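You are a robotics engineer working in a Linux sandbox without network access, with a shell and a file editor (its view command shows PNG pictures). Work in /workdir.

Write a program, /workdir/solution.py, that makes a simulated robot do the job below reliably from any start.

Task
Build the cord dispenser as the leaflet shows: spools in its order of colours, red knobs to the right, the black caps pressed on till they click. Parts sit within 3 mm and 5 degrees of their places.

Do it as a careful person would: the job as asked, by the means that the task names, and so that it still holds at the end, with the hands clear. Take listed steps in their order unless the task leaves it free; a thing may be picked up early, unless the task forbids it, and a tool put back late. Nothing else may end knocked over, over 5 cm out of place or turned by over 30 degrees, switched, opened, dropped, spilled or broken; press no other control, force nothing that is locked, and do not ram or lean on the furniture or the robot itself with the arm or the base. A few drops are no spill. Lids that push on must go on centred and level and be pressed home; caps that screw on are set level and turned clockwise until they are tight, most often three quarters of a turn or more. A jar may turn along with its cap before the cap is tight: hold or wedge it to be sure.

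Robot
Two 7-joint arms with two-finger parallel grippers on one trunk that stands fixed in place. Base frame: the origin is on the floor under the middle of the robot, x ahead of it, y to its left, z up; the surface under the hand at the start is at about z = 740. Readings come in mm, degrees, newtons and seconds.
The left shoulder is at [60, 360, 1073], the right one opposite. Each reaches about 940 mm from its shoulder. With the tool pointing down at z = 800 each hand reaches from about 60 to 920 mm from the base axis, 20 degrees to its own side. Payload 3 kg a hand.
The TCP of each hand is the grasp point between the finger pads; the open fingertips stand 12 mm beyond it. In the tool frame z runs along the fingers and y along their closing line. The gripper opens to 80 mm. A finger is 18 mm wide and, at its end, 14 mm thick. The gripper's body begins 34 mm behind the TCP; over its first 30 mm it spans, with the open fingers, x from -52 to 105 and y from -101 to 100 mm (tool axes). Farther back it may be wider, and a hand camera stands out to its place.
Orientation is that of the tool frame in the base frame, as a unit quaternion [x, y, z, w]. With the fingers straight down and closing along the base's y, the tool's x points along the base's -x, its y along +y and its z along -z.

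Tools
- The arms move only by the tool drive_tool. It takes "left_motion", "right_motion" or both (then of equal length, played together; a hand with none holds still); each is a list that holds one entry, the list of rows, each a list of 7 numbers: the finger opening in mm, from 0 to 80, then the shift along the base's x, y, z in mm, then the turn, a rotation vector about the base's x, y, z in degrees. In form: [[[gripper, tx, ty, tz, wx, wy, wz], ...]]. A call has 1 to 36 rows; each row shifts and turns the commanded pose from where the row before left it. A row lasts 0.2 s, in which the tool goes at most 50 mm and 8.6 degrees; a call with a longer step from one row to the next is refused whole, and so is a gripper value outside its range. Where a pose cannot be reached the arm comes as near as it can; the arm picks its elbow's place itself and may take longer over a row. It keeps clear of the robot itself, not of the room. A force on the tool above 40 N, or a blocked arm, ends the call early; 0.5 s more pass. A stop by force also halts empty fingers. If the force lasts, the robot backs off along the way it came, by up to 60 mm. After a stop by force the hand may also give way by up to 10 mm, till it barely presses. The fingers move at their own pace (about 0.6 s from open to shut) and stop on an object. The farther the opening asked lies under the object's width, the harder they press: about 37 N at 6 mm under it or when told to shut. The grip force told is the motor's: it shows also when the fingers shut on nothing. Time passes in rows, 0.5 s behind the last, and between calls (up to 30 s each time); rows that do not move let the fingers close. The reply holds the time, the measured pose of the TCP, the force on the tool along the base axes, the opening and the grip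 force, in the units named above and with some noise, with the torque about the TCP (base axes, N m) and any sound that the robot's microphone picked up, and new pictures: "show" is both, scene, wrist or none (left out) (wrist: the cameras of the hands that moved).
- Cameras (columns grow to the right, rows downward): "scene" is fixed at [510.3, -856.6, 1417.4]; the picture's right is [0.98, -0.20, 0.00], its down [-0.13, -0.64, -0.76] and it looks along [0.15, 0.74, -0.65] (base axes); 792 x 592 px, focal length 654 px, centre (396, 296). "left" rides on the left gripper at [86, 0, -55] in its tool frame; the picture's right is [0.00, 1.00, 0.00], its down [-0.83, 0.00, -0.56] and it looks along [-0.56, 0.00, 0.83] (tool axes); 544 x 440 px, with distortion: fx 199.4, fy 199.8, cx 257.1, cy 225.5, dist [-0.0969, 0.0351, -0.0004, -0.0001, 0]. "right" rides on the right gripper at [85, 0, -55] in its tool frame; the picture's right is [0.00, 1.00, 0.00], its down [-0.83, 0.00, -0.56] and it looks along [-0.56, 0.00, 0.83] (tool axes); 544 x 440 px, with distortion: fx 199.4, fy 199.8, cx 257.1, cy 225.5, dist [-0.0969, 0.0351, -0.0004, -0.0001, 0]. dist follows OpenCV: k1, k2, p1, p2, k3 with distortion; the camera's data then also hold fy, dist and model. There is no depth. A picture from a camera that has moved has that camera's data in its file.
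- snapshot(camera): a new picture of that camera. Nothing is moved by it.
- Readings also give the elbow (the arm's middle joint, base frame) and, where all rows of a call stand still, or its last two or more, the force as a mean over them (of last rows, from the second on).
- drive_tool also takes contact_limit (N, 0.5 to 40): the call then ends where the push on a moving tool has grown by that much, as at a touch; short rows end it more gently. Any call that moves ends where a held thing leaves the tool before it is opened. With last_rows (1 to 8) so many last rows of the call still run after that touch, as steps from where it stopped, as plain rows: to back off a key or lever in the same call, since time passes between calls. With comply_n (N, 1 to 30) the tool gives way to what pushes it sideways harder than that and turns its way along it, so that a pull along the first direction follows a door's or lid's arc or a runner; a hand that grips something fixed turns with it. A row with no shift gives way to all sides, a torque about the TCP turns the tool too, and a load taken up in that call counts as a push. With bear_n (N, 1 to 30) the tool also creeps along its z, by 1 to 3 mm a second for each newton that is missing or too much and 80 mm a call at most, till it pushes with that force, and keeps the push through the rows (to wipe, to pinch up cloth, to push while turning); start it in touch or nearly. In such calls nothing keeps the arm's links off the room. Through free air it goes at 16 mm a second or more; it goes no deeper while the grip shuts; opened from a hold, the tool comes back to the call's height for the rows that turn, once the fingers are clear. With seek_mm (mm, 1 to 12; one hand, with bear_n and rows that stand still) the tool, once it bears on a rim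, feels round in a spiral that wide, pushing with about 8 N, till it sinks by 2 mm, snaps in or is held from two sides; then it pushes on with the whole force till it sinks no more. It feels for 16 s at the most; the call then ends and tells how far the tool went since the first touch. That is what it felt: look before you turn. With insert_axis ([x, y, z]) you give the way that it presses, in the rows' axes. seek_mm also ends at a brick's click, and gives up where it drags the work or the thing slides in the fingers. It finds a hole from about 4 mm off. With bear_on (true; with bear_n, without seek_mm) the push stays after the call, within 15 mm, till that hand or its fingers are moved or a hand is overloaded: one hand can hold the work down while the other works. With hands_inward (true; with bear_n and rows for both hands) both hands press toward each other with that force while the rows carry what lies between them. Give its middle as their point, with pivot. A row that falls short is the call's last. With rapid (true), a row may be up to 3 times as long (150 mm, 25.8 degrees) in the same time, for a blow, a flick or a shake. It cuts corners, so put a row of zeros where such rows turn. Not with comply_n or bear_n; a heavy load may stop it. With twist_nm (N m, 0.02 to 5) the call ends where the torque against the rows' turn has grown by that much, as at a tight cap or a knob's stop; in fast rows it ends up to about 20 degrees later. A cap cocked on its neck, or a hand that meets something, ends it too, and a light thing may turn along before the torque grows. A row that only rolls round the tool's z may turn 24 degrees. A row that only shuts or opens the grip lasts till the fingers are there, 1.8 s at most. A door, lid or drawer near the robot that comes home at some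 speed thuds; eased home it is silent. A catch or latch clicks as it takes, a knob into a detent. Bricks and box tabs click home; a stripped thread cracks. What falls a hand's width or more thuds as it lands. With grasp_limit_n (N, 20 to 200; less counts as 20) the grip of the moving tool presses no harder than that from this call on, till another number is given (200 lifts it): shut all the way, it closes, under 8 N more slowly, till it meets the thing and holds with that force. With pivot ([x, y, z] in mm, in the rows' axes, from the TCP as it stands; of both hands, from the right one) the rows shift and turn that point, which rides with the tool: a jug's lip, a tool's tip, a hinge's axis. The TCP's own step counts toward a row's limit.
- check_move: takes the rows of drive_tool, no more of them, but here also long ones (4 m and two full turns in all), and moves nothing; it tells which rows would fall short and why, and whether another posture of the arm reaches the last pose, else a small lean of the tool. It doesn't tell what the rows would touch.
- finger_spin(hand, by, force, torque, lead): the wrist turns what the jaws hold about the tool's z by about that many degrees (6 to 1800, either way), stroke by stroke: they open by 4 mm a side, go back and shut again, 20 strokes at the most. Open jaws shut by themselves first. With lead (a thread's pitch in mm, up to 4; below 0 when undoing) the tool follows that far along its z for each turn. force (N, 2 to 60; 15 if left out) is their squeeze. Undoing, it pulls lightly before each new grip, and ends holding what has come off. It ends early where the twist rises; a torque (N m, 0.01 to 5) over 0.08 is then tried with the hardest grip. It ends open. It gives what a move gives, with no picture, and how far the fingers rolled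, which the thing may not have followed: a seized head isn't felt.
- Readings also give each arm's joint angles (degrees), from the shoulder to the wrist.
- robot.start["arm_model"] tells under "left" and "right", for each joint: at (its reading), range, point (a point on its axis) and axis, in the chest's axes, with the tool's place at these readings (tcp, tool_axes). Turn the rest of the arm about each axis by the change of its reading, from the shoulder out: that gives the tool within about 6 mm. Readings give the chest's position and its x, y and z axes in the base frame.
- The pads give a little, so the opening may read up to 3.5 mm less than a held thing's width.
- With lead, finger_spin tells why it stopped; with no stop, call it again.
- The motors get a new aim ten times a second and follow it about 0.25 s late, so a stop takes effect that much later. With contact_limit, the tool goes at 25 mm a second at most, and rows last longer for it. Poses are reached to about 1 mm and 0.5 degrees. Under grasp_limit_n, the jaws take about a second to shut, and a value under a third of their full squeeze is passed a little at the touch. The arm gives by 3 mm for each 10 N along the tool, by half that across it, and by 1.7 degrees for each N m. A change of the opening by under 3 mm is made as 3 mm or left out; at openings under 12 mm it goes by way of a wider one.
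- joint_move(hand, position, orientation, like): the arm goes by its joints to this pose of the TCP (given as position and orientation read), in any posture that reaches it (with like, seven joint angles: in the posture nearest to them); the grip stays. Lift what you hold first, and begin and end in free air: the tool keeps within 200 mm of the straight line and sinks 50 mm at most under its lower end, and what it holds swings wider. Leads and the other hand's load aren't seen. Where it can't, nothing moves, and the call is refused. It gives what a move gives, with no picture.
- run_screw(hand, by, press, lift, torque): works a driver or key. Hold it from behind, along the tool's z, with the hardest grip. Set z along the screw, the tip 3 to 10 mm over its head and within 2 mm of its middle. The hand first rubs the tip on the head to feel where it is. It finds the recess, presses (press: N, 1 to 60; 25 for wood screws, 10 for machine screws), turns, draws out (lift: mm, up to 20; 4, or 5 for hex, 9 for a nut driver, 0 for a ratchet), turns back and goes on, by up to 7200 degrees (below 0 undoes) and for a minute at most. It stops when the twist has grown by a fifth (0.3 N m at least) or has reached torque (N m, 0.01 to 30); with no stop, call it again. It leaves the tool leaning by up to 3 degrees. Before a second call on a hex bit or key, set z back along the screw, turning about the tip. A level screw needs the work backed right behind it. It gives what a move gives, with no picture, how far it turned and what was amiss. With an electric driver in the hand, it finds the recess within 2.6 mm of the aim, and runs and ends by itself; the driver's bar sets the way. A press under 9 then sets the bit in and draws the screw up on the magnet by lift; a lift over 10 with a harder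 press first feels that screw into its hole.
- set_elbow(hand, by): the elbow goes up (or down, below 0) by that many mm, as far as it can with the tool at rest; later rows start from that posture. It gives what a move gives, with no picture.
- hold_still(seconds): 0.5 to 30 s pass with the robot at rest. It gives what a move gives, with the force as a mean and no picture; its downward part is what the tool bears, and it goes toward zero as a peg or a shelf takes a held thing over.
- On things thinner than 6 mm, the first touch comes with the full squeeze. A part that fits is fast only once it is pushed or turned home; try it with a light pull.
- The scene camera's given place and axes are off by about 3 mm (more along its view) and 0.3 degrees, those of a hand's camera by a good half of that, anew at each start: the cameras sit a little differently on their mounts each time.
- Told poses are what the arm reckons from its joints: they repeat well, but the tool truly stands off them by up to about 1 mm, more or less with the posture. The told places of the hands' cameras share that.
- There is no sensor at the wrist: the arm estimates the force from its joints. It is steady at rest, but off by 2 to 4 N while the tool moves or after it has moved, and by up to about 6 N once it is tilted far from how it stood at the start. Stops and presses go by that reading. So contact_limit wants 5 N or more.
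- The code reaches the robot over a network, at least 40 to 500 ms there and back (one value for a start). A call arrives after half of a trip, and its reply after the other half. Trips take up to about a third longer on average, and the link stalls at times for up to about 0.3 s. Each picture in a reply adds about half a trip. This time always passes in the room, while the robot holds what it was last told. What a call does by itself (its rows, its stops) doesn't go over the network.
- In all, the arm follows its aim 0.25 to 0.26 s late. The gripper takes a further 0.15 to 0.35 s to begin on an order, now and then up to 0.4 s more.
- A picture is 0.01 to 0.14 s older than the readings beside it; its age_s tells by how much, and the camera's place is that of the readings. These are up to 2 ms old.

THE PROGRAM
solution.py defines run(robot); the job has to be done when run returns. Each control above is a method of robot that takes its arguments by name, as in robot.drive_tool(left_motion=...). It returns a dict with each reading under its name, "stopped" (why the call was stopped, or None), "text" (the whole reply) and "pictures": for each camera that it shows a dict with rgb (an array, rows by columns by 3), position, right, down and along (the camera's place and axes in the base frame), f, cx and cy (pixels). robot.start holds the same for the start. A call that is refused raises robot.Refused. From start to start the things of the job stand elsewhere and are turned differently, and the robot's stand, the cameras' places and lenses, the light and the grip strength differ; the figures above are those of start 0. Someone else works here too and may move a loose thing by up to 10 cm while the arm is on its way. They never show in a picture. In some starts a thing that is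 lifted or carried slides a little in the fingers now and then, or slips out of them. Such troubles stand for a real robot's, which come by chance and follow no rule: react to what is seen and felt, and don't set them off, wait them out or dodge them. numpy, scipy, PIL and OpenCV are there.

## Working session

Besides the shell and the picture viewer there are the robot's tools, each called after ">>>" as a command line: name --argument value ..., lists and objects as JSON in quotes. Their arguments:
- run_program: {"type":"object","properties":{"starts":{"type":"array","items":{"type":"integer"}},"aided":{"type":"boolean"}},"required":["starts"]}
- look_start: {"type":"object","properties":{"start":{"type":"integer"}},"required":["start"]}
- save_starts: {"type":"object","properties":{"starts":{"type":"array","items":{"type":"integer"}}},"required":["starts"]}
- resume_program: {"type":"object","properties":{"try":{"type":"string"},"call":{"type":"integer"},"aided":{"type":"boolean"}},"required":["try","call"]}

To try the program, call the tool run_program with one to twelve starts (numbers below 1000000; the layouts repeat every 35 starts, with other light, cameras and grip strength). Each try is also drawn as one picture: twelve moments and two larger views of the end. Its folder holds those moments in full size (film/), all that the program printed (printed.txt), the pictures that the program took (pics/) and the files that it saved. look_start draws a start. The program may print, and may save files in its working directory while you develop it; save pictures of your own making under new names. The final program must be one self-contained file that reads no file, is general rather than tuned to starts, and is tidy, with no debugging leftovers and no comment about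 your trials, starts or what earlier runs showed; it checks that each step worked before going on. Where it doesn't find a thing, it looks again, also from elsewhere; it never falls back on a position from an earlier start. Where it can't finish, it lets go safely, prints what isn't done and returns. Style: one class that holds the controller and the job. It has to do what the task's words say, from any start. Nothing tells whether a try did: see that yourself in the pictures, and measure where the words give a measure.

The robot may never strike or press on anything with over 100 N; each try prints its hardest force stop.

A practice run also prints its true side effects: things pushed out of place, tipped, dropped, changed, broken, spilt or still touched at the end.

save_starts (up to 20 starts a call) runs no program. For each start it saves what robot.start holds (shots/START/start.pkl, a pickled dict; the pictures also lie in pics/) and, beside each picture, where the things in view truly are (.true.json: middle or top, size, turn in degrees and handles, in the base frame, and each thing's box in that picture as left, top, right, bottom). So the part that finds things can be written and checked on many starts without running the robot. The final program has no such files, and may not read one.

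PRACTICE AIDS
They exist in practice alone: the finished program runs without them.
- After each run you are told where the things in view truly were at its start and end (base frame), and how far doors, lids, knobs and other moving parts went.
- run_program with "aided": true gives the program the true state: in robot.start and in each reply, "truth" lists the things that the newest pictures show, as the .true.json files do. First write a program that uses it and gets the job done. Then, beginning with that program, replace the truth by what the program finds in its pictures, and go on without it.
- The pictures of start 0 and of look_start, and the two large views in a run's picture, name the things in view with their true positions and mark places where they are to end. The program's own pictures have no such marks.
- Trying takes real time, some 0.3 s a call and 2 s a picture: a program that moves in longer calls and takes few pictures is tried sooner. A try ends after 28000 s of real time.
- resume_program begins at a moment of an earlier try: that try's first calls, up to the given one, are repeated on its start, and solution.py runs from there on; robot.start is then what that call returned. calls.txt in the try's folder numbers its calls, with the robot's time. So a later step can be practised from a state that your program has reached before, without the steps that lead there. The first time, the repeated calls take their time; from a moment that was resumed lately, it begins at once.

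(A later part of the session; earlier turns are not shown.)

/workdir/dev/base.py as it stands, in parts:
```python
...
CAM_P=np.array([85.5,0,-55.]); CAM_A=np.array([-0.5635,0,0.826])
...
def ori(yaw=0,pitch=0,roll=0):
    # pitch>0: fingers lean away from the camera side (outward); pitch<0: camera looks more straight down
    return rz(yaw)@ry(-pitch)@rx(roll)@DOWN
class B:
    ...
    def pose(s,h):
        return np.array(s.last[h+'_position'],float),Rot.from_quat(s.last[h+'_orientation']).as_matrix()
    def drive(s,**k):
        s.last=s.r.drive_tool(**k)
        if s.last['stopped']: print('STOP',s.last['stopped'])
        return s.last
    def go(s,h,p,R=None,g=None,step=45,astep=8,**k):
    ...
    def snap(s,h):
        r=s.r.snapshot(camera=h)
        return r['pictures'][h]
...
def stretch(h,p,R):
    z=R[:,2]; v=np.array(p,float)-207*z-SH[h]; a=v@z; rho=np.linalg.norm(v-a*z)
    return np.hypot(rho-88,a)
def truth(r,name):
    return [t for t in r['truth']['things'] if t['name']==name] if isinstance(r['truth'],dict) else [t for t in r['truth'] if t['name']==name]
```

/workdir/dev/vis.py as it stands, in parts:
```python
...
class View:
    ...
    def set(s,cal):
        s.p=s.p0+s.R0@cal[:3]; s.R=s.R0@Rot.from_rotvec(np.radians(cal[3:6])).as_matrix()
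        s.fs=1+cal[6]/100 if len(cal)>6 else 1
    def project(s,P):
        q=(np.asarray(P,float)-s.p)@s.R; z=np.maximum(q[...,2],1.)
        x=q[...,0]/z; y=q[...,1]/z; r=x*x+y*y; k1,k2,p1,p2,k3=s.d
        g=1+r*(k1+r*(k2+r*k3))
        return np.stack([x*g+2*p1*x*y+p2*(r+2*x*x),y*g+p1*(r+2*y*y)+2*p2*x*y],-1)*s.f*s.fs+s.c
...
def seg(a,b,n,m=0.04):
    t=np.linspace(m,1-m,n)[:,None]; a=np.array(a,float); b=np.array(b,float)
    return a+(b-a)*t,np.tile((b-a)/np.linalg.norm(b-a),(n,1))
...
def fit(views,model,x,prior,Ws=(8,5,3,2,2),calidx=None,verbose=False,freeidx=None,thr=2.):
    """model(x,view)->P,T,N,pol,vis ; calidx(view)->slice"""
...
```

```bash
cd /workdir; grep -v -E "^(left_|right_|chest|right joints|time_s)" runs/005_start0/printed.txt | head -40 | cut -c1-200
```

```text
   err [ 0.2 -0.5 -0.4] [-0.12  0.11 -0.02]
   err [ 0.5  0.5 -0.2] [-0.23 -0.12 -0.02]
   err [ 0.2 -0.3  0.7] [ 0.35 -0.22 -0.02]
   err [-0.9 -0.1 -0.3] [-0.01  0.34 -0.02]
   err [ 0.1  1.  -0.1] [ 0.34  0.01 -0.02]
   err [-0.2 -0.3 -0.3] [-0.12  0.11 -0.02]
   err [ 0.5 -0.5  0.4] [-0.12  0.11 -0.02]
   err [-0.2  0.   0.1] [ 0.34  0.01 -0.02]
grip right t 16.9 p [783.6, -371.9, 802.9] F [-0.2, -0.7, -0.9] M [0.11, -0.01, -0.12] w 8.9 gf 36.9 stop None
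lift right t 18.2 p [783.1, -372.0, 852.4] F [0.5, -1.0, -0.9] M [0.12, 0.06, -0.04] w 8.9 gf 37.1 stop None
[([783.0, -372.0, 831.0], -87.0, 0, [801.0, 862.0]), ([786.0, -452.0, 781.0], -87.0, 0, [751.0, 812.0])]
   err [ 0.67 -0.38  0.2 ] [0.22 0.35 0.47]
   err [-0.93  0.62  0.1 ] [-0.11 -0.23  0.01]
   err [ 0.17  0.22 -0.1 ] [ 0.01 -0.23  0.01]
   err [ 0.47  0.12 -0.1 ] [0.1  0.35 0.01]
[([753.0, -209.0, 829.0], -86.0, 0, [798.0, 860.0]), ([786.0, -452.0, 781.0], -87.0, 0, [751.0, 812.0])]
   err [-0.43  0.62 -0.8 ] [-0.12  0.11  0.01]
   err [ 0.67 -0.48  0.9 ] [-0.12  0.11  0.01]
   err [-0.33  1.02 -0.5 ] [-0.12  0.11  0.01]
   err [ 0.77 -0.48  0.6 ] [-0.12  0.11  0.01]
[([753.0, -208.0, 802.0], -87.0, 1, [771.0, 833.0]), ([786.0, -452.0, 781.0], -87.0, 0, [751.0, 812.0])]
 right t 32.4 p [754.0, -208.8, 823.4] F [0.7, 0.8, 0.3] M [0.02, 0.19, -0.01] w 8.9 gf 36.8 stop None
down right t 35.3 p [753.8, -208.8, 820.5] F [1.8, -0.2, 1.0] M [0.08, 0.21, 0.05] w 8.9 gf 37.0 stop None
down right t 36.8 p [753.3, -208.4, 819.8] F [0.2, -0.1, 4.2] M [0.13, 0.26, 0.01] w 8.9 gf 36.6 stop None
down right t 38.3 p [753.7, -208.3, 819.7] F [-1.7, -1.0, 8.9] M [0.06, 0.44, 0.05] w 8.9 gf 37.0 stop None
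down right t 39.8 p [755.4, -208.9, 818.3] F [2.9, -1.7, 9.8] M [-0.15, 0.23, 0.12] w 8.9 gf 37.3 stop None
down right t 41.4 p [756.5, -208.9, 817.7] F [3.3, -1.0, 12.8] M [-0.15, 0.42, 0.26] w 8.9 gf 36.4 stop None
down right t 42.9 p [753.6, -208.6, 806.8] F [2.3, -1.2, 1.7] M [0.08, 0.06, 0.01] w 8.9 gf 36.9 stop None
down right t 44.4 p [753.5, -208.8, 804.6] F [-1.0, -1.6, 5.1] M [0.1, -0.07, -0.03] w 8.9 gf 36.8 stop None
down right t 46.0 p [753.5, -208.8, 804.4] F [-2.8, -2.0, 8.7] M [0.1, -0.18, -0.04] w 8.9 gf 37.2 stop None
down right t 47.5 p [753.5, -208.7, 804.0] F [-6.9, -3.1, 14.2] M [0.1, -0.3, -0.07] w 8.9 gf 37.0 stop None
down right t 49.0 p [753.4, -208.7, 803.9] F [-8.0, -3.6, 18.4] M [0.12, -0.34, -0.09] w 8.9 gf 37.4 stop None
[([752.0, -209.0, 782.0], -87.0, 0, [752.0, 813.0]), ([786.0, -452.0, 781.0], -87.0, 0, [751.0, 812.0])] [([748.0, -135.0, 757.0], -87.0, 0, [740.0, 775.0])]
up right t 51.4 p [753.5, -208.7, 803.8] F [-8.2, -3.4, 16.6] M [0.1, -0.35, -0.09] w 8.9 gf 37.1 stop None
drag right t 53.6 p [727.1, -208.3, 802.3] F [10.1, -0.4, 8.5] M [-0.01, 0.07, -0.25] w 8.9 gf 37.2 stop None
[([728.0, -208.0, 783.0], -87.0, 0, [752.0, 813.0]), ([786.0, -452.0, 781.0], -87.0, 0, [751.0, 812.0])] [([724.0, -133.0, 757.0], -87.0, 0, [740.0, 775.0])]
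drag right t 57.0 p [697.2, -208.6, 800.5] F [9.1, -0.2, 6.0] M [0.17, 0.16, -0.2] w 8.9 gf 37.2 stop None
[([700.0, -208.0, 783.0], -87.0, 0, [752.0, 813.0]), ([786.0, -452.0, 781.0], -87.0, 0, [751.0, 812.0])] [([696.0, -134.0, 757.0], -87.0, 0, [740.0, 775.0])]
drag right t 60.4 p [666.0, -208.4, 799.5] F [8.0, -0.8, 7.1] M [0.26, 0.06, -0.26] w 8.9 gf 37.2 stop None
[([670.0, -208.0, 783.0], -87.0, 0, [752.0, 813.0]), ([786.0, -452.0, 781.0], -87.0, 0, [751.0, 812.0])] [([667.0, -134.0, 757.0], -87.0, 0, [740.0, 775.0])]
```

```bash
cd /workdir; cat > solution.py <<'E'
import sys,os,pickle
sys.path.insert(0,'/workdir/dev')
from base import *
np.set_printoptions(precision=2,suppress=True,linewidth=200)
def run(robot):
    b=B(robot); h='right'
    p0,R0=b.pose(h); R0=ori(); cmd=[p0.copy(),R0]
    def show(tag):
        p,R=b.pose(h); print(tag,'t%.1f'%b.last['time_s'],p-cmd[0],np.degrees(Rot.from_matrix(R@cmd[1].T).as_rotvec()),b.last[h+'_force'],b.last[h+'_joint angles'])
    def mv(d,w=(0,0,0),n=1,z=0,tag=''):
        row=[80.]+[x/n for x in d]+[x/n for x in w]
        b.drive(right_motion=[[row]*n+[[80.]+[0.]*6]*z]); cmd[0]=cmd[0]+d; cmd[1]=Rot.from_rotvec(np.radians(w)).as_matrix()@cmd[1]; show(tag+str(d)+str(w))
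    mv(list(np.array([690,-300,860.])-p0),(0,0,90),n=12)
    for i in range(3): b.last=robot.hold_still(seconds=1); show('hold')
    for i in range(2): mv([0,0,0])
    for i in range(6): mv([0.2,0,0])
    for i in range(6): mv([-0.2,0,0])
    for i in range(4): mv([0,0.5,0])
    for i in range(4): mv([0,0,-0.5])
    for i in range(4): mv([0,5,0],n=3)
    for i in range(3): mv([0,10,0],n=10)
    for i in range(2): mv([0,-10,0],n=10,z=3)
    for i in range(4): mv([0,0,0],(0.1,0,0))
    for i in range(4): mv([0,0,0],(-0.1,0,0))
    for i in range(3): mv([0,0,0],(0,0,0.1))
E
```

```text
(no output)
```

>>> run_program --starts '[0]'

```text
start 0: the program ran to its end; ended at 69 s after 46 calls; force stops 0; side effects: none; picture: runs/006_start0/film.png
truly, at the start (base frame, mm): dispenser plinth middle [749.0, -135.0, 757.0], turned -86.0 degrees; dispenser cheek middle [783.0, -372.0, 781.0], turned -87.0 degrees; dispenser cheek middle [786.0, -452.0, 781.0], turned -87.0 degrees; cherry cord spool middle [767.0, 80.0, 765.0], turned 0.0 degrees; tangerine cord spool middle [705.0, 160.0, 765.0], turned 0.0 degrees; canary cord spool middle [829.0, 80.0, 765.0], turned 0.0 degrees; fern cord spool middle [705.0, 80.0, 765.0], turned 0.0 degrees; cobalt cord spool middle [829.0, 160.0, 765.0], turned 0.0 degrees; iris cord spool middle [767.0, 160.0, 765.0], turned 0.0 degrees; spool rod middle [634.0, -419.0, 767.0], turned -177.0 degrees; spool rod middle [689.0, -417.0, 767.0], turned -177.0 degrees; rod cap middle [644.0, 160.0, 761.0], turned 180.0 degrees; rod cap middle [644.0, 80.0, 761.0], turned 180.0 degrees; spool board middle [740.0, 120.0, 749.0], turned -90.0 degrees; rod board middle [730.0, -414.0, 753.0], turned -87.0 degrees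; spool pack middle [622.0, 375.0, 759.0], turned -95.0 degrees
truly, at the end (base frame, mm): dispenser plinth middle [749.0, -135.0, 757.0], turned -86.0 degrees; dispenser cheek middle [783.0, -372.0, 781.0], turned -87.0 degrees; dispenser cheek middle [786.0, -452.0, 781.0], turned -87.0 degrees; cherry cord spool middle [767.0, 80.0, 765.0], turned 0.0 degrees; tangerine cord spool middle [705.0, 160.0, 765.0], turned 0.0 degrees; canary cord spool middle [829.0, 80.0, 765.0], turned 0.0 degrees; fern cord spool middle [705.0, 80.0, 765.0], turned 0.0 degrees; cobalt cord spool middle [829.0, 160.0, 765.0], turned 0.0 degrees; iris cord spool middle [767.0, 160.0, 765.0], turned 0.0 degrees; spool rod middle [634.0, -419.0, 767.0], turned -177.0 degrees; spool rod middle [689.0, -417.0, 767.0], turned -177.0 degrees; rod cap middle [644.0, 160.0, 761.0], turned 180.0 degrees; rod cap middle [644.0, 80.0, 761.0], turned 180.0 degrees; rod board middle [730.0, -414.0, 753.0], turned -87.0 degrees; leaflet middle [1020.0, -125.0, 873.0], turned -90.0 degrees; spool board middle [740.0, 120.0, 749.0], turned -90.0 degrees
0.3, -1.0, 1.9] [-1.9, 30.9, 7.9, 108.8, -6.0, 40.7, -80.4]
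[0, 5, 0](0, 0, 0) t35.5 [-0.6  0.3  0.3] [ 0.16 -0.   -0.08] [0.8, -0.9, 0.6] [-1.5, 30.9, 8.0, 108.6, -6.0, 40.8, -79.9]
[0, 5, 0](0, 0, 0) t37.1 [-0.6  0.4  0. ] [ 0.16 -0.   -0.16] [0.0, -1.3, -0.3] [-1.1, 31.0, 8.1, 108.5, -6.1, 40.8, -79.4]
[0, 5, 0](0, 0, 0) t38.6 [0.2 0.1 0.3] [ 0.16 -0.   -0.16] [-0.1, -1.8, 0.1] [-0.8, 31.2, 8.2, 108.2, -6.2, 41.0, -78.9]
[0, 5, 0](0, 0, 0) t40.1 [-0.7  0.6  0.5] [ 0.16 -0.   -0.16] [0.8, -1.5, -0.3] [-0.4, 31.2, 8.3, 108.2, -6.3, 41.0, -78.4]
[0, 10, 0](0, 0, 0) t43.0 [-0.3  0.7  0. ] [ 0.16 -0.   -0.16] [-0.4, -1.9, 0.6] [0.4, 31.5, 8.4, 107.8, -6.4, 41.1, -77.4]
[0, 10, 0](0, 0, 0) t46.0 [-0.9  0.2  0. ] [ 0.16 -0.   -0.16] [0.9, -1.7, 0.5] [1.1, 31.6, 8.6, 107.6, -6.6, 41.2, -76.5]
[0, 10, 0](0, 0, 0) t48.9 [-0.4  0.5 -0.3] [ 0.16 -0.   -0.16] [0.6, -3.0, 0.2] [1.9, 32.0, 8.7, 107.0, -6.7, 41.5, -75.5]
[0, -10, 0](0, 0, 0) t52.4 [-0.4  1.  -0.1] [ 0.16 -0.   -0.16] [1.6, 0.0, 1.5] [1.1, 31.7, 8.6, 107.4, -6.6, 41.3, -76.4]
[0, -10, 0](0, 0, 0) t56.0 [-0.1  0.7  0.3] [ 0.16 -0.   -0.16] [0.7, -0.1, 0.1] [0.3, 31.5, 8.5, 107.7, -6.5, 41.2, -77.3]
[0, 0, 0](0.1, 0, 0) t57.1 [0.  0.7 0.4] [ 0.06  0.   -0.16] [0.8, 0.0, 0.1] [0.3, 31.5, 8.5, 107.7, -6.5, 41.2, -77.3]
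[0, 0, 0](0.1, 0, 0) t58.2 [0.  0.7 0.4] [-0.04  0.   -0.16] [0.7, -0.1, 0.0] [0.3, 31.5, 8.5, 107.7, -6.5, 41.2, -77.3]
[0, 0, 0](0.1, 0, 0) t59.4 [0.  0.8 0.4] [-0.14  0.   -0.16] [0.7, -0.1, 0.0] [0.3, 31.5, 8.5, 107.7, -6.5, 41.2, -77.3]
[0, 0, 0](0.1, 0, 0) t60.5 [0.  0.8 0.4] [-0.24  0.   -0.16] [0.7, 0.0, 0.0] [0.3, 31.5, 8.5, 107.7, -6.5, 41.2, -77.3]
[0, 0, 0](-0.1, 0, 0) t61.6 [0.  0.7 0.4] [-0.14  0.   -0.16] [0.8, 0.0, 0.0] [0.3, 31.5, 8.5, 107.7, -6.5, 41.2, -77.3]
[0, 0, 0](-0.1, 0, 0) t62.7 [0.  0.7 0.4] [-0.04  0.   -0.16] [0.7, -0.1, 0.1] [0.3, 31.5, 8.5, 107.7, -6.5, 41.2, -77.3]
[0, 0, 0](-0.1, 0, 0) t63.8 [0.  0.8 0.4] [ 0.06  0.   -0.16] [0.7, 0.0, 0.0] [0.3, 31.5, 8.5, 107.7, -6.5, 41.2, -77.3]
[0, 0, 0](-0.1, 0, 0) t65.0 [0.  0.8 0.4] [ 0.16 -0.   -0.16] [0.7, -0.1, 0.0] [0.3, 31.5, 8.5, 107.7, -6.5, 41.2, -77.3]
[0, 0, 0](0, 0, 0.1) t66.1 [0.  0.7 0.4] [ 0.16  0.   -0.26] [0.7, -0.1, 0.1] [0.3, 31.5, 8.5, 107.7, -6.5, 41.2, -77.3]
[0, 0, 0](0, 0, 0.1) t67.2 [-0.2  0.3  0.4] [0.16 0.   0.2 ] [0.3, 0.2, -0.1] [0.2, 31.5, 8.6, 107.8, -6.6, 41.2, -77.9]
[0, 0, 0](0, 0, 0.1) t68.3 [-0.2  0.3  0.2] [0.16 0.   0.02] [0.3, 0.0, -0.1] [0.2, 31.5, 8.6, 107.8, -6.6, 41.2, -77.8]
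```

```bash
cd /workdir; cat $(ls -d runs/*|tail -1)/printed.txt | cut -c1-200 | head -30
```

```text
[np.float64(139.79999999999995), np.float64(45.60000000000002), np.float64(-196.9000000000001)](0, 0, 90) t3.3 [-0.4 -0.5 -0.5] [ 0.16 -0.   -0.08] [-0.2, 0.6, -0.4] [-2.2, 30.7, 7.9, 108.8, -5.9, 40.
hold t5.3 [-0.4 -0.3 -0.2] [ 0.16 -0.   -0.16] [0.1, 0.1, -0.2] [-2.1, 30.7, 7.9, 108.8, -5.9, 40.9, -80.7]
hold t7.2 [-0.4 -0.3 -0.2] [ 0.16 -0.   -0.16] [0.1, 0.1, -0.3] [-2.1, 30.7, 7.9, 108.8, -5.9, 40.9, -80.7]
hold t9.1 [-0.4 -0.3 -0.2] [ 0.16 -0.   -0.16] [0.2, 0.1, -0.2] [-2.1, 30.7, 7.9, 108.8, -5.9, 40.9, -80.7]
[0, 0, 0](0, 0, 0) t10.2 [-0.4 -0.3 -0.1] [ 0.16 -0.   -0.16] [0.1, 0.0, -0.2] [-2.1, 30.7, 7.9, 108.8, -5.9, 40.9, -80.7]
[0, 0, 0](0, 0, 0) t11.4 [-0.4 -0.3 -0.1] [ 0.16 -0.   -0.16] [0.1, 0.1, -0.2] [-2.1, 30.7, 7.9, 108.8, -5.9, 40.9, -80.7]
[0.2, 0, 0](0, 0, 0) t12.6 [-0.6 -0.3 -0.1] [ 0.16 -0.   -0.16] [0.2, 0.0, -0.2] [-2.1, 30.7, 7.9, 108.8, -5.9, 40.9, -80.7]
[0.2, 0, 0](0, 0, 0) t13.7 [-0.8  0.4  0.1] [ 0.16 -0.   -0.16] [-0.1, 0.1, 0.0] [-2.1, 30.7, 7.9, 108.7, -5.9, 40.9, -80.6]
[0.2, 0, 0](0, 0, 0) t14.8 [-0.6 -0.2  0. ] [ 0.16 -0.   -0.16] [0.0, 0.0, -0.1] [-2.1, 30.7, 7.9, 108.7, -5.9, 40.9, -80.7]
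[0.2, 0, 0](0, 0, 0) t15.9 [-0.8 -0.2 -0.1] [ 0.16 -0.   -0.16] [0.0, 0.0, 0.0] [-2.1, 30.7, 7.9, 108.7, -5.9, 40.9, -80.7]
[0.2, 0, 0](0, 0, 0) t17.1 [-0.2 -0.6  0.1] [ 0.16 -0.   -0.16] [-0.9, 0.2, 0.5] [-2.1, 30.8, 7.9, 108.5, -5.9, 41.1, -80.7]
[0.2, 0, 0](0, 0, 0) t18.2 [-0.4 -0.6  0. ] [ 0.16 -0.   -0.16] [-0.9, 0.2, 0.6] [-2.1, 30.8, 7.9, 108.5, -5.9, 41.0, -80.7]
[-0.2, 0, 0](0, 0, 0) t19.4 [-0.2 -0.6  0. ] [ 0.16 -0.   -0.16] [-0.8, 0.1, 0.5] [-2.1, 30.8, 7.9, 108.5, -5.9, 41.0, -80.7]
[-0.2, 0, 0](0, 0, 0) t20.5 [-0.  -0.6  0. ] [ 0.16 -0.   -0.16] [-0.7, 0.2, 0.6] [-2.1, 30.8, 7.9, 108.5, -5.9, 41.0, -80.7]
[-0.2, 0, 0](0, 0, 0) t21.6 [-0.9 -0.3 -0.2] [ 0.16 -0.   -0.16] [0.4, 0.0, 0.6] [-2.1, 30.7, 7.9, 108.8, -5.9, 40.9, -80.7]
[-0.2, 0, 0](0, 0, 0) t22.7 [-0.6 -0.3 -0.1] [ 0.16 -0.   -0.16] [0.3, -0.1, 0.6] [-2.1, 30.7, 7.9, 108.7, -5.9, 40.9, -80.7]
[-0.2, 0, 0](0, 0, 0) t23.9 [-0.4 -0.3 -0.1] [ 0.16 -0.   -0.16] [0.4, -0.1, 0.6] [-2.1, 30.7, 7.9, 108.7, -5.9, 40.9, -80.7]
[-0.2, 0, 0](0, 0, 0) t25.0 [-0.2 -0.3 -0.1] [ 0.16 -0.   -0.16] [0.4, 0.0, 0.7] [-2.1, 30.7, 7.9, 108.7, -5.9, 40.9, -80.7]
[0, 0.5, 0](0, 0, 0) t26.1 [-0.1  0.4  0.2] [ 0.16 -0.   -0.16] [0.0, -0.6, 1.1] [-2.0, 30.7, 7.9, 108.7, -5.9, 41.0, -80.6]
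[0, 0.5, 0](0, 0, 0) t27.2 [-0.1 -0.2  0.1] [ 0.16 -0.   -0.16] [0.0, -0.7, 1.1] [-2.0, 30.7, 7.9, 108.7, -5.9, 41.0, -80.6]
[0, 0.5, 0](0, 0, 0) t28.4 [-0.8  0.8  0. ] [ 0.16 -0.   -0.16] [0.9, -1.0, 0.3] [-1.9, 30.6, 8.0, 108.8, -5.9, 40.9, -80.4]
[0, 0.5, 0](0, 0, 0) t29.5 [-0.7  0.1  0.1] [ 0.16 -0.   -0.16] [0.9, -1.0, 0.2] [-2.0, 30.6, 8.0, 108.8, -5.9, 40.9, -80.4]
[0, 0, -0.5](0, 0, 0) t30.6 [-0.7  0.1  0.6] [ 0.16 -0.   -0.16] [0.9, -1.1, 0.2] [-2.0, 30.6, 8.0, 108.8, -5.9, 40.9, -80.4]
[0, 0, -0.5](0, 0, 0) t31.8 [-0.5  0.  -0.2] [ 0.16 -0.   -0.16] [0.0, -0.8, 0.8] [-1.9, 30.8, 7.9, 108.8, -5.9, 40.8, -80.4]
[0, 0, -0.5](0, 0, 0) t32.9 [-0.5  0.   0.4] [ 0.16 -0.   -0.16] [0.0, -0.8, 0.8] [-1.9, 30.7, 7.9, 108.8, -5.9, 40.8, -80.4]
[0, 0, -0.5](0, 0, 0) t34.0 [-0.9  0.  -0.1] [ 0.16 -0.   -0.16] [0.3, -1.0, 1.9] [-1.9, 30.9, 7.9, 108.8, -6.0, 40.7, -80.4]
[0, 5, 0](0, 0, 0) t35.5 [-0.6  0.3  0.3] [ 0.16 -0.   -0.08] [0.8, -0.9, 0.6] [-1.5, 30.9, 8.0, 108.6, -6.0, 40.8, -79.9]
[0, 5, 0](0, 0, 0) t37.1 [-0.6  0.4  0. ] [ 0.16 -0.   -0.16] [0.0, -1.3, -0.3] [-1.1, 31.0, 8.1, 108.5, -6.1, 40.8, -79.4]
[0, 5, 0](0, 0, 0) t38.6 [0.2 0.1 0.3] [ 0.16 -0.   -0.16] [-0.1, -1.8, 0.1] [-0.8, 31.2, 8.2, 108.2, -6.2, 41.0, -78.9]
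[0, 5, 0](0, 0, 0) t40.1 [-0.7  0.6  0.5] [ 0.16 -0.   -0.16] [0.8, -1.5, -0.3] [-0.4, 31.2, 8.3, 108.2, -6.3, 41.0, -78.4]
```

```bash
cd /workdir
python3 - <<'E'
import pickle,sys,cv2,numpy as np
sys.path.insert(0,'dev')
d=pickle.load(open('runs/004_start14/data.pkl','rb'))
d2=pickle.load(open('runs/004_start0/data.pkl','rb'))
out=[]
for e in [d[1],[e for e in d2 if e['h']=='left'][0]]:
    im=e['pic']['rgb'][265:400,100:420,::-1]
    im=cv2.resize((255*(im/255.)**0.7).astype(np.uint8),None,fx=4.5,fy=4.5,interpolation=cv2.INTER_CUBIC)
    for u in range(100,420,10): cv2.line(im,(int((u-99.5)*4.5),0),(int((u-99.5)*4.5),8),(0,0,255)); cv2.putText(im,str(u),(int((u-102)*4.5),20),0,0.35,(0,0,255))
    for v in range(270,400,10): cv2.line(im,(0,int((v-264.5)*4.5)),(8,int((v-264.5)*4.5)),(0,0,255)); cv2.putText(im,str(v),(10,int((v-264)*4.5)),0,0.35,(0,0,255))
    out.append(im)
cv2.imwrite('w/a.png',np.vstack(out))
E
```

```text
(no output)
```

View /workdir/w/a.png

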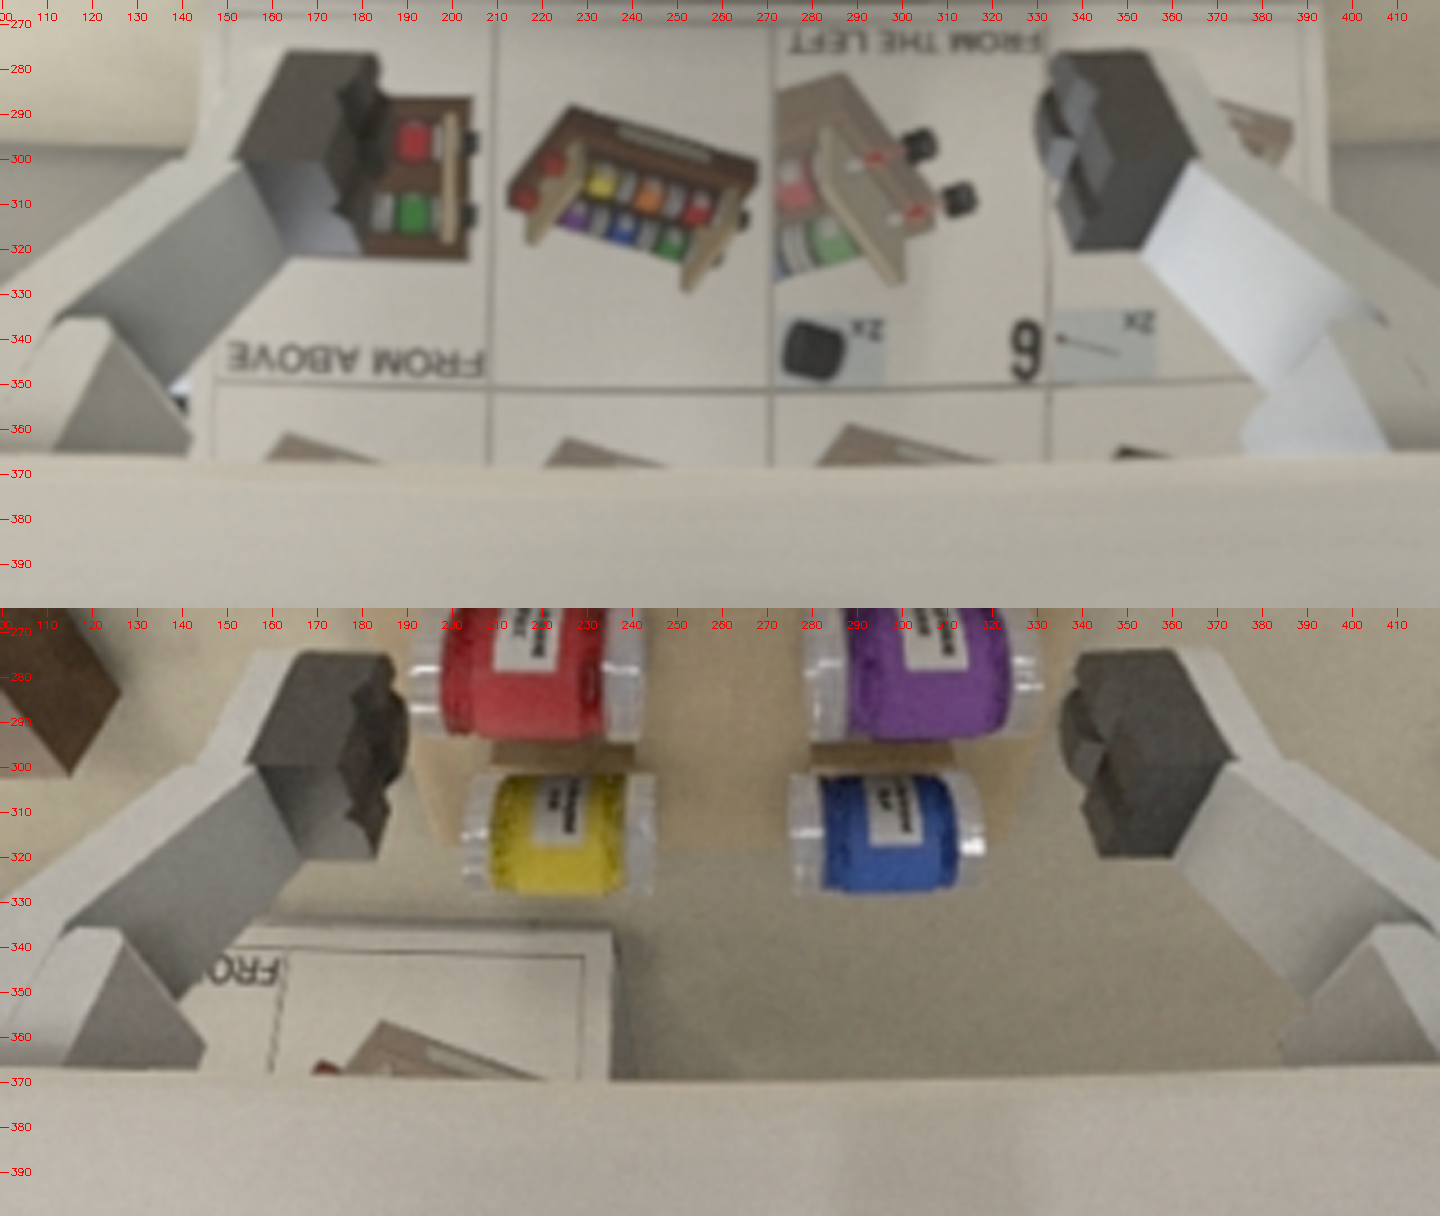

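```bash
cd /workdir; cat > dev/m5.py <<'E'
import pickle,sys
sys.path.insert(0,'dev')
import vis
from vis import *
np.set_printoptions(precision=2,suppress=True,linewidth=200)
def toolpose(r,h): return np.array(r[h+'_position']),Rot.from_quat(r[h+'_orientation']).as_matrix()
def toolview(pic,r,h):
    p,R=toolpose(r,h); q=dict(pic); q['position']=(pic['position']-p)@R
    for k in('right','down','along'): q[k]=pic[k]@R
    return q
def pads(x,v):
    w,zt,zb,yo,w2,yo2=x[:6]; out=[]
    def add(a,b,N,n,m): 
        P,T=seg(a,b,n,m); out.append((P,T,np.tile(np.array(N,float),(n,1)),np.ones(n),np.ones(n,bool)))
    for s in(1,-1):
        add([w,s*41,zt],[w,s*yo2,zt],[0,0,1],6,0.2)
        add([w,s*yo2,zt],[w,s*yo,zb],[0,s,0],8,0.15)
        add([w,s*yo,zb],[-w2,s*yo,zb],[0,s,0],8,0.15)
        add([-w2,s*41,zb],[-w2,s*yo,zb],[-1,0,0],6,0.2)
    return [np.concatenate(a) for a in zip(*out)]
if __name__=='__main__':
  vis.free=lambda uv: np.ones(len(uv),bool)
  A=[]
  for s in range(40):
    d=pickle.load(open(f'shots/{s}/start.pkl','rb'))
    for h in('left','right'):
        q=toolview(d['pictures'][h],d,h); A.append(np.r_[q['position'],q['along'],q['right']])
  A=np.array(A); print(A.mean(0).round(4).tolist(),A.std(0).round(4).tolist())
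  V=[]
  for s in range(40):
    d=pickle.load(open(f'shots/{s}/start.pkl','rb'))
    for h in('left','right'):
        v=View(toolview(d['pictures'][h],d,h)); V.append(v)
  g=np.array([8.75,12,-6,50,8.75,50])
  for rep in range(4):
    C=[];G=[]
    for v in V:
        best=None
        if rep==0:
          for dx in (-3,0,3):
            for dy in(-3,0,3):
              x,sd,M=fit([v],pads,np.r_[g,dx,dy,0,0,0,0],[0]*6+[3,3,5,0,0,0],(6,4,2),lambda v:slice(6,12))
              sc=(M[0][3]*M[0][2]*(np.abs(((v.project(pads(x,v)[0])-M[0][0])*M[0][1]).sum(1))<0.7)).sum()
              if best is None or sc>best[0]: best=(sc,x)
          v.cal=best[1][6:]
        x,sd,M=fit([v],pads,np.r_[g,v.cal],[0]*6+[3,3,5,0,0,0],(2,2),lambda v:slice(6,12)); v.cal=x[6:]; C.append(v.cal)
    C=np.array(C); print('cal mean',C.mean(0),'sd',C.std(0))
    for v in V: v.set(v.cal-C.mean(0))
    g,sd,M=fit(V,pads,g,[3]*6,(3,2),None,True); print(g)
  print(np.abs(C).max(0))
  pickle.dump(g,open('w/pads.pkl','wb'))
  print(C[1,:3],C[29,:3],C[31,:3])
E
python3 dev/m5.py
```

```text
[85.0297, -0.0044, -55.0867, -0.5621, 0.0003, 0.8271, 0.0002, 1.0, -0.0002] [0.6423, 0.6496, 0.1966, 0.0007, 0.0009, 0.0005, 0.0009, 0.0, 0.001]
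cal mean [ 0.56 -0.11 -1.62  0.    0.    0.  ] sd [1.5  1.45 1.86 0.   0.   0.  ]
n 3197 med|r| 0.399
[ 6.79 14.09 -3.81 51.34 13.34 50.88]
cal mean [ 0.55 -0.32 -0.84  0.    0.    0.  ] sd [1.51 1.43 1.9  0.   0.   0.  ]
n 3269 med|r| 0.446
[ 4.38 16.04 -2.04 52.94 16.52 52.42]
cal mean [ 0.54 -0.33 -0.76  0.    0.    0.  ] sd [1.53 1.43 1.95 0.   0.   0.  ]
n 3248 med|r| 0.484
[ 1.53 18.31 -0.04 54.8  20.2  54.27]
cal mean [ 0.52 -0.32 -0.7   0.    0.    0.  ] sd [1.55 1.42 2.01 0.   0.   0.  ]
n 3219 med|r| 0.553
[-1.86 21.04  2.36 57.01 24.6  56.48]
[3.71 3.91 5.52 0.   0.   0.  ]
[ 2.24 -1.99  2.03] [-1.66 -1.52 -3.26] [-1.35 -2.58  0.23]
```

```bash
cd /workdir; cat > solution.py <<'E'
import sys,os,pickle
sys.path.insert(0,'/workdir/dev')
from base import *
def run(robot):
    b=B(robot); data=[]
    b.go('left',[680,300,900],ori(0,-30)); b.go('right',[680,-300,900],ori(0,-30))
    for g in (80,50,20):
        row=[[[g,0,0,0,0,0,0]]*5]
        b.drive(left_motion=row,right_motion=row)
        for h in('left','right'): data.append(dict(h=h,pic=b.snap(h),read={k:v for k,v in b.last.items() if k!='pictures'}))
    pickle.dump(data,open('data.pkl','wb'))
E
python3 - <<'E'
import pickle,sys
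sys.path.insert(0,'dev')
from m5 import *
for st in(0,14):
  d=pickle.load(open(f'runs/004_start{st}/data.pkl','rb'))
  for h in('left','right'):
    A=np.array([toolview(e['pic'],e['read'],h)['position'] for e in d if e['h']==h]); print(st,h,A.mean(0),A.std(0))
  print(A[:12])
E
```

```text
0 left [ 86.23   0.34 -54.65] [0.63 0.52 0.29]
0 right [ 84.98  -0.28 -54.96] [0.39 0.33 0.36]
[[ 84.59  -0.14 -55.17]
 [ 85.31  -0.54 -54.86]
 [ 85.18  -0.79 -54.38]
 [ 85.01  -0.44 -54.9 ]
 [ 86.07   0.2  -54.35]
 [ 85.    -0.74 -55.3 ]
 [ 85.2   -0.01 -54.95]
 [ 84.76  -0.84 -55.4 ]
 [ 84.68  -0.2  -55.16]
 [ 84.76   0.54 -54.75]
 [ 84.3   -0.41 -54.8 ]
 [ 85.3   -0.34 -55.03]]
14 left [ 85.66  -0.04 -54.9 ] [0.72 0.96 0.38]
14 right [ 84.61  -0.   -54.86] [0.49 0.53 0.4 ]
[[ 84.6    0.57 -55.4 ]
 [ 84.23   0.34 -54.59]
 [ 84.26  -0.33 -55.01]
 [ 85.42  -0.42 -55.22]
 [ 85.12  -0.41 -54.58]
 [ 84.57  -0.66 -55.06]
 [ 85.15  -0.51 -54.82]
 [ 83.83  -0.23 -54.15]
 [ 84.91   1.   -54.93]
 [ 85.58   0.71 -54.84]
 [ 84.38   0.37 -55.24]
 [ 84.79  -0.57 -54.61]]
```

>>> run_program --starts '[0,14,15,3]'

```text
start 0: the program ran to its end; ended at 15 s after 11 calls; force stops 0; side effects: none; picture: runs/007_start0/film.png
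truly, at the start (base frame, mm): dispenser plinth middle [749.0, -135.0, 757.0], turned -86.0 degrees; dispenser cheek middle [783.0, -372.0, 781.0], turned -87.0 degrees; dispenser cheek middle [786.0, -452.0, 781.0], turned -87.0 degrees; cherry cord spool middle [767.0, 80.0, 765.0], turned 0.0 degrees; tangerine cord spool middle [705.0, 160.0, 765.0], turned 0.0 degrees; canary cord spool middle [829.0, 80.0, 765.0], turned 0.0 degrees; fern cord spool middle [705.0, 80.0, 765.0], turned 0.0 degrees; cobalt cord spool middle [829.0, 160.0, 765.0], turned 0.0 degrees; iris cord spool middle [767.0, 160.0, 765.0], turned 0.0 degrees; spool rod middle [634.0, -419.0, 767.0], turned -177.0 degrees; spool rod middle [689.0, -417.0, 767.0], turned -177.0 degrees; rod cap middle [644.0, 160.0, 761.0], turned 180.0 degrees; rod cap middle [644.0, 80.0, 761.0], turned 180.0 degrees; spool board middle [740.0, 120.0, 749.0], turned -90.0 degrees; rod board middle [730.0, -414.0, 753.0], turned -87.0 degrees; spool pack middle [622.0, 375.0, 759.0], turned -95.0 degrees
truly, at the end (base frame, mm): dispenser plinth middle [749.0, -135.0, 757.0], turned -86.0 degrees; dispenser cheek middle [783.0, -372.0, 781.0], turned -87.0 degrees; dispenser cheek middle [786.0, -452.0, 781.0], turned -87.0 degrees; cherry cord spool middle [767.0, 80.0, 765.0], turned 0.0 degrees; tangerine cord spool middle [705.0, 160.0, 765.0], turned 0.0 degrees; canary cord spool middle [829.0, 80.0, 765.0], turned 0.0 degrees; fern cord spool middle [705.0, 80.0, 765.0], turned 0.0 degrees; cobalt cord spool middle [829.0, 160.0, 765.0], turned 0.0 degrees; iris cord spool middle [767.0, 160.0, 765.0], turned 0.0 degrees; spool rod middle [634.0, -419.0, 767.0], turned -177.0 degrees; spool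 rod middle [689.0, -417.0, 767.0], turned -177.0 degrees; rod cap middle [644.0, 160.0, 761.0], turned 180.0 degrees; rod cap middle [644.0, 80.0, 761.0], turned 180.0 degrees; spool pack middle [710.0, 375.0, 759.0], turned -84.0 degrees; spool pack middle [622.0, 375.0, 759.0], turned -95.0 degrees; rod board middle [730.0, -414.0, 753.0], turned -87.0 degrees

start 14: the program ran to its end; ended at 11 s after 11 calls; force stops 0; side effects: none; picture: runs/007_start14/film.png
truly, at the start (base frame, mm): dispenser plinth middle [749.0, -143.0, 757.0], turned -84.0 degrees; dispenser cheek middle [782.0, -355.0, 781.0], turned -85.0 degrees; dispenser cheek middle [789.0, -435.0, 781.0], turned -85.0 degrees; cherry cord spool middle [767.0, 80.0, 765.0], turned 0.0 degrees; tangerine cord spool middle [705.0, 160.0, 765.0], turned 0.0 degrees; canary cord spool middle [829.0, 80.0, 765.0], turned 0.0 degrees; fern cord spool middle [705.0, 80.0, 765.0], turned 0.0 degrees; cobalt cord spool middle [829.0, 160.0, 765.0], turned 0.0 degrees; iris cord spool middle [767.0, 160.0, 765.0], turned 0.0 degrees; spool rod middle [636.0, -409.0, 767.0], turned -175.0 degrees; spool rod middle [691.0, -405.0, 767.0], turned -175.0 degrees; rod cap middle [644.0, 160.0, 761.0], turned 180.0 degrees; rod cap middle [644.0, 80.0, 761.0], turned 180.0 degrees; spool board middle [740.0, 120.0, 749.0], turned -90.0 degrees; rod board middle [731.0, -400.0, 753.0], turned -85.0 degrees; spool pack middle [622.0, 375.0, 759.0], turned -95.0 degrees
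truly, at the end (base frame, mm): dispenser plinth middle [749.0, -143.0, 757.0], turned -84.0 degrees; dispenser cheek middle [782.0, -355.0, 781.0], turned -85.0 degrees; dispenser cheek middle [789.0, -435.0, 781.0], turned -85.0 degrees; cherry cord spool middle [767.0, 80.0, 765.0], turned 0.0 degrees; tangerine cord spool middle [705.0, 160.0, 765.0], turned 0.0 degrees; canary cord spool middle [829.0, 80.0, 765.0], turned 0.0 degrees; fern cord spool middle [705.0, 80.0, 765.0], turned 0.0 degrees; cobalt cord spool middle [829.0, 160.0, 765.0], turned 0.0 degrees; iris cord spool middle [767.0, 160.0, 765.0], turned 0.0 degrees; spool rod middle [636.0, -409.0, 767.0], turned -175.0 degrees; spool rod middle [691.0, -405.0, 767.0], turned -175.0 degrees; rod cap middle [644.0, 160.0, 761.0], turned 180.0 degrees; rod cap middle [644.0, 80.0, 761.0], turned 180.0 degrees; spool pack middle [710.0, 375.0, 759.0], turned -84.0 degrees; spool pack middle [622.0, 375.0, 759.0], turned -95.0 degrees; rod board middle [731.0, -400.0, 753.0], turned -85.0 degrees

start 15: the program ran to its end; ended at 11 s after 11 calls; force stops 0; side effects: none; picture: runs/007_start15/film.png
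truly, at the start (base frame, mm): dispenser plinth middle [713.0, -125.0, 757.0], turned -90.0 degrees; dispenser cheek middle [778.0, -362.0, 781.0], turned -86.0 degrees; dispenser cheek middle [784.0, -442.0, 781.0], turned -86.0 degrees; cherry cord spool middle [767.0, 80.0, 765.0], turned 0.0 degrees; tangerine cord spool middle [705.0, 160.0, 765.0], turned 0.0 degrees; canary cord spool middle [829.0, 80.0, 765.0], turned 0.0 degrees; fern cord spool middle [705.0, 80.0, 765.0], turned 0.0 degrees; cobalt cord spool middle [829.0, 160.0, 765.0], turned 0.0 degrees; iris cord spool middle [767.0, 160.0, 765.0], turned 0.0 degrees; spool rod middle [631.0, -414.0, 767.0], turned -176.0 degrees; spool rod middle [686.0, -410.0, 767.0], turned -176.0 degrees; rod cap middle [644.0, 160.0, 761.0], turned 180.0 degrees; rod cap middle [644.0, 80.0, 761.0], turned 180.0 degrees; spool board middle [740.0, 120.0, 749.0], turned -90.0 degrees; spool pack middle [622.0, 375.0, 759.0], turned -95.0 degrees; rod board middle [726.0, -406.0, 753.0], turned -86.0 degrees
truly, at the end (base frame, mm): dispenser plinth middle [713.0, -125.0, 757.0], turned -90.0 degrees; dispenser cheek middle [778.0, -362.0, 781.0], turned -86.0 degrees; dispenser cheek middle [784.0, -442.0, 781.0], turned -86.0 degrees; cherry cord spool middle [767.0, 80.0, 765.0], turned 0.0 degrees; tangerine cord spool middle [705.0, 160.0, 765.0], turned 0.0 degrees; canary cord spool middle [829.0, 80.0, 765.0], turned 0.0 degrees; fern cord spool middle [705.0, 80.0, 765.0], turned 0.0 degrees; cobalt cord spool middle [829.0, 160.0, 765.0], turned 0.0 degrees; iris cord spool middle [767.0, 160.0, 765.0], turned 0.0 degrees; spool rod middle [631.0, -414.0, 767.0], turned -176.0 degrees; spool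 rod middle [686.0, -410.0, 767.0], turned -176.0 degrees; rod cap middle [644.0, 160.0, 761.0], turned 180.0 degrees; rod cap middle [644.0, 80.0, 761.0], turned 180.0 degrees; spool pack middle [710.0, 375.0, 759.0], turned -84.0 degrees; spool pack middle [622.0, 375.0, 759.0], turned -95.0 degrees; rod board middle [726.0, -406.0, 753.0], turned -86.0 degrees

start 3: the program ran to its end; ended at 14 s after 11 calls; force stops 0; side effects: none; picture: runs/007_start3/film.png
truly, at the start (base frame, mm): dispenser plinth middle [731.0, -216.0, 757.0], turned -86.0 degrees; dispenser cheek middle [797.0, -486.0, 781.0], turned -100.0 degrees; dispenser cheek middle [783.0, -564.0, 781.0], turned -100.0 degrees; cherry cord spool middle [767.0, -20.0, 765.0], turned 0.0 degrees; tangerine cord spool middle [705.0, 60.0, 765.0], turned 0.0 degrees; canary cord spool middle [829.0, -20.0, 765.0], turned 0.0 degrees; fern cord spool middle [705.0, -20.0, 765.0], turned 0.0 degrees; cobalt cord spool middle [829.0, 60.0, 765.0], turned 0.0 degrees; iris cord spool middle [767.0, 60.0, 765.0], turned 0.0 degrees; spool rod middle [642.0, -499.0, 767.0], turned 170.0 degrees; spool rod middle [696.0, -509.0, 767.0], turned 170.0 degrees; rod cap middle [644.0, 60.0, 761.0], turned 180.0 degrees; rod cap middle [644.0, -20.0, 761.0], turned 180.0 degrees; spool pack middle [622.0, 275.0, 759.0], turned -95.0 degrees; spool board middle [740.0, 20.0, 749.0], turned -90.0 degrees; spool pack middle [710.0, 275.0, 759.0], turned -84.0 degrees
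truly, at the end (base frame, mm): dispenser plinth middle [731.0, -216.0, 757.0], turned -86.0 degrees; dispenser cheek middle [797.0, -486.0, 781.0], turned -100.0 degrees; dispenser cheek middle [783.0, -564.0, 781.0], turned -100.0 degrees; cherry cord spool middle [767.0, -20.0, 765.0], turned 0.0 degrees; tangerine cord spool middle [705.0, 60.0, 765.0], turned 0.0 degrees; canary cord spool middle [829.0, -20.0, 765.0], turned 0.0 degrees; fern cord spool middle [705.0, -20.0, 765.0], turned 0.0 degrees; cobalt cord spool middle [829.0, 60.0, 765.0], turned 0.0 degrees; iris cord spool middle [767.0, 60.0, 765.0], turned 0.0 degrees; spool rod middle [642.0, -499.0, 767.0], turned 170.0 degrees; spool rod middle [696.0, -509.0, 767.0], turned 170.0 degrees; rod cap middle [644.0, 60.0, 761.0], turned 180.0 degrees; rod cap middle [644.0, -20.0, 761.0], turned 180.0 degrees; spool pack middle [710.0, 275.0, 759.0], turned -84.0 degrees; spool pack middle [622.0, 275.0, 759.0], turned -95.0 degrees; spool pack middle [710.0, 369.0, 759.0], turned -92.0 degrees
```

```bash
cd /workdir; python3 - <<'E'
import pickle,sys
sys.path.insert(0,'dev')
from m5 import *
for st in(0,14,15,3):
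  d=pickle.load(open(f'runs/007_start{st}/data.pkl','rb')); s=pickle.load(open(f'shots/{st}/start.pkl','rb'))
  for h in('left','right'):
    q=toolview(s['pictures'][h],s,h); print(st,h,'start',q['position'],q['right']*57.3,end=' | ')
    for e in d:
        if e['h']==h: q=toolview(e['pic'],e['read'],h); print(q['position'],e['read'][h+'_grip_width'],end=' ')
    print()
E
```

```text
0 left start [ 85.99   0.7  -54.77] [-0.07 57.3  -0.06] | [ 86.3    0.52 -54.67] 80.0 [ 86.25   0.52 -54.58] 50.0 [ 86.3    0.52 -54.67] 19.9 
0 right start [ 84.29  -0.11 -55.47] [-0.06 57.3  -0.05] | [ 84.54  -0.28 -55.32] 80.0 [ 84.54  -0.18 -55.32] 50.0 [ 84.54  -0.18 -55.32] 19.9 
14 left start [ 86.1   0.5 -55.3] [ 0.03 57.3   0.06] | [ 86.02   0.46 -54.22] 80.2 [ 86.33   0.46 -54.16] 50.2 [ 86.33   0.46 -54.16] 20.1 
14 right start [ 84.1    0.97 -55.2 ] [-0.04 57.3   0.1 ] | [ 84.72   0.77 -55.44] 80.2 [ 84.72   0.63 -55.44] 50.2 [ 84.72   0.73 -55.44] 20.1 
15 left start [ 85.41  -0.83 -55.13] [-0.09 57.3  -0.07] | [ 85.18  -1.1  -54.73] 79.9 [ 85.18  -1.1  -54.73] 50.0 [ 85.18  -1.1  -54.73] 20.2 
15 right start [ 85.5    0.63 -55.3 ] [-0.06 57.3  -0.09] | [ 85.31   0.49 -54.55] 79.9 [ 85.31   0.49 -54.55] 50.0 [ 85.31   0.39 -54.55] 20.2 
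3 left start [ 84.4   -0.49 -55.2 ] [-0.05 57.3   0.06] | [ 84.78  -0.76 -55.53] 79.9 [ 84.78  -0.76 -55.53] 50.0 [ 84.78  -0.76 -55.53] 20.0 
3 right start [ 85.6   0.1 -55. ] [-0.05 57.3   0.02] | [ 85.78   0.15 -54.73] 79.9 [ 85.78   0.15 -54.73] 50.0 [ 85.78   0.15 -54.73] 20.0 
```

```bash
cd /workdir; cat > solution.py <<'E'
import sys,os,pickle
sys.path.insert(0,'/workdir/dev')
from base import *
def run(robot):
    b=B(robot); data=[]; s=robot.start
    P=np.array(truth(s,'dispenser plinth')[0]['centre']); P[2]=768
    def look(h,t,d,R,tag,zmin=835):
        p=np.array(t,float)-R@(CAM_A*d+CAM_P)
        while p[2]<zmin: d+=5; p=np.array(t,float)-R@(CAM_A*d+CAM_P)
        if stretch(h,p,R)>712: return
        b.go(h,p,R)
        r0=b.last
        r=b.drive(**{h+'_motion':[[[80,0,0,0,0,0,0]]*3]},show='wrist')
        data.append(dict(tag=tag,h=h,pic=r['pictures'][h],read={k:v for k,v in r.items() if k!='pictures'},p0=r0[h+'_position']))
    b.go('left',[600,260,1000],ori())
    for yaw,pit,off,d in [(0,0,(20,0),170),(0,20,(30,0),190),(45,0,(15,15),170),(90,0,(0,30),180),(90,20,(0,0),170),(90,-20,(0,-20),150),(130,0,(-10,10),180),(180,0,(-30,0),180),(60,15,(0,0),170),(-45,0,(15,-15),170),(-80,0,(0,-20),180),(0,0,(20,0),260)]:
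        look('right',P+[off[0],off[1],0],d,ori(yaw,pit),'plinth',835)
    b.go('right',[600,-400,950],ori(0,0))
    for yaw,pit,d in [(0,20,190),(-45,20,180),(-90,20,180),(-90,0,180),(-45,0,170),(-130,10,180)]:
        look('left',P,d,ori(yaw,pit),'plinth',835)
    pickle.dump(data,open('data.pkl','wb'))
E
```

```text
(no output)
```

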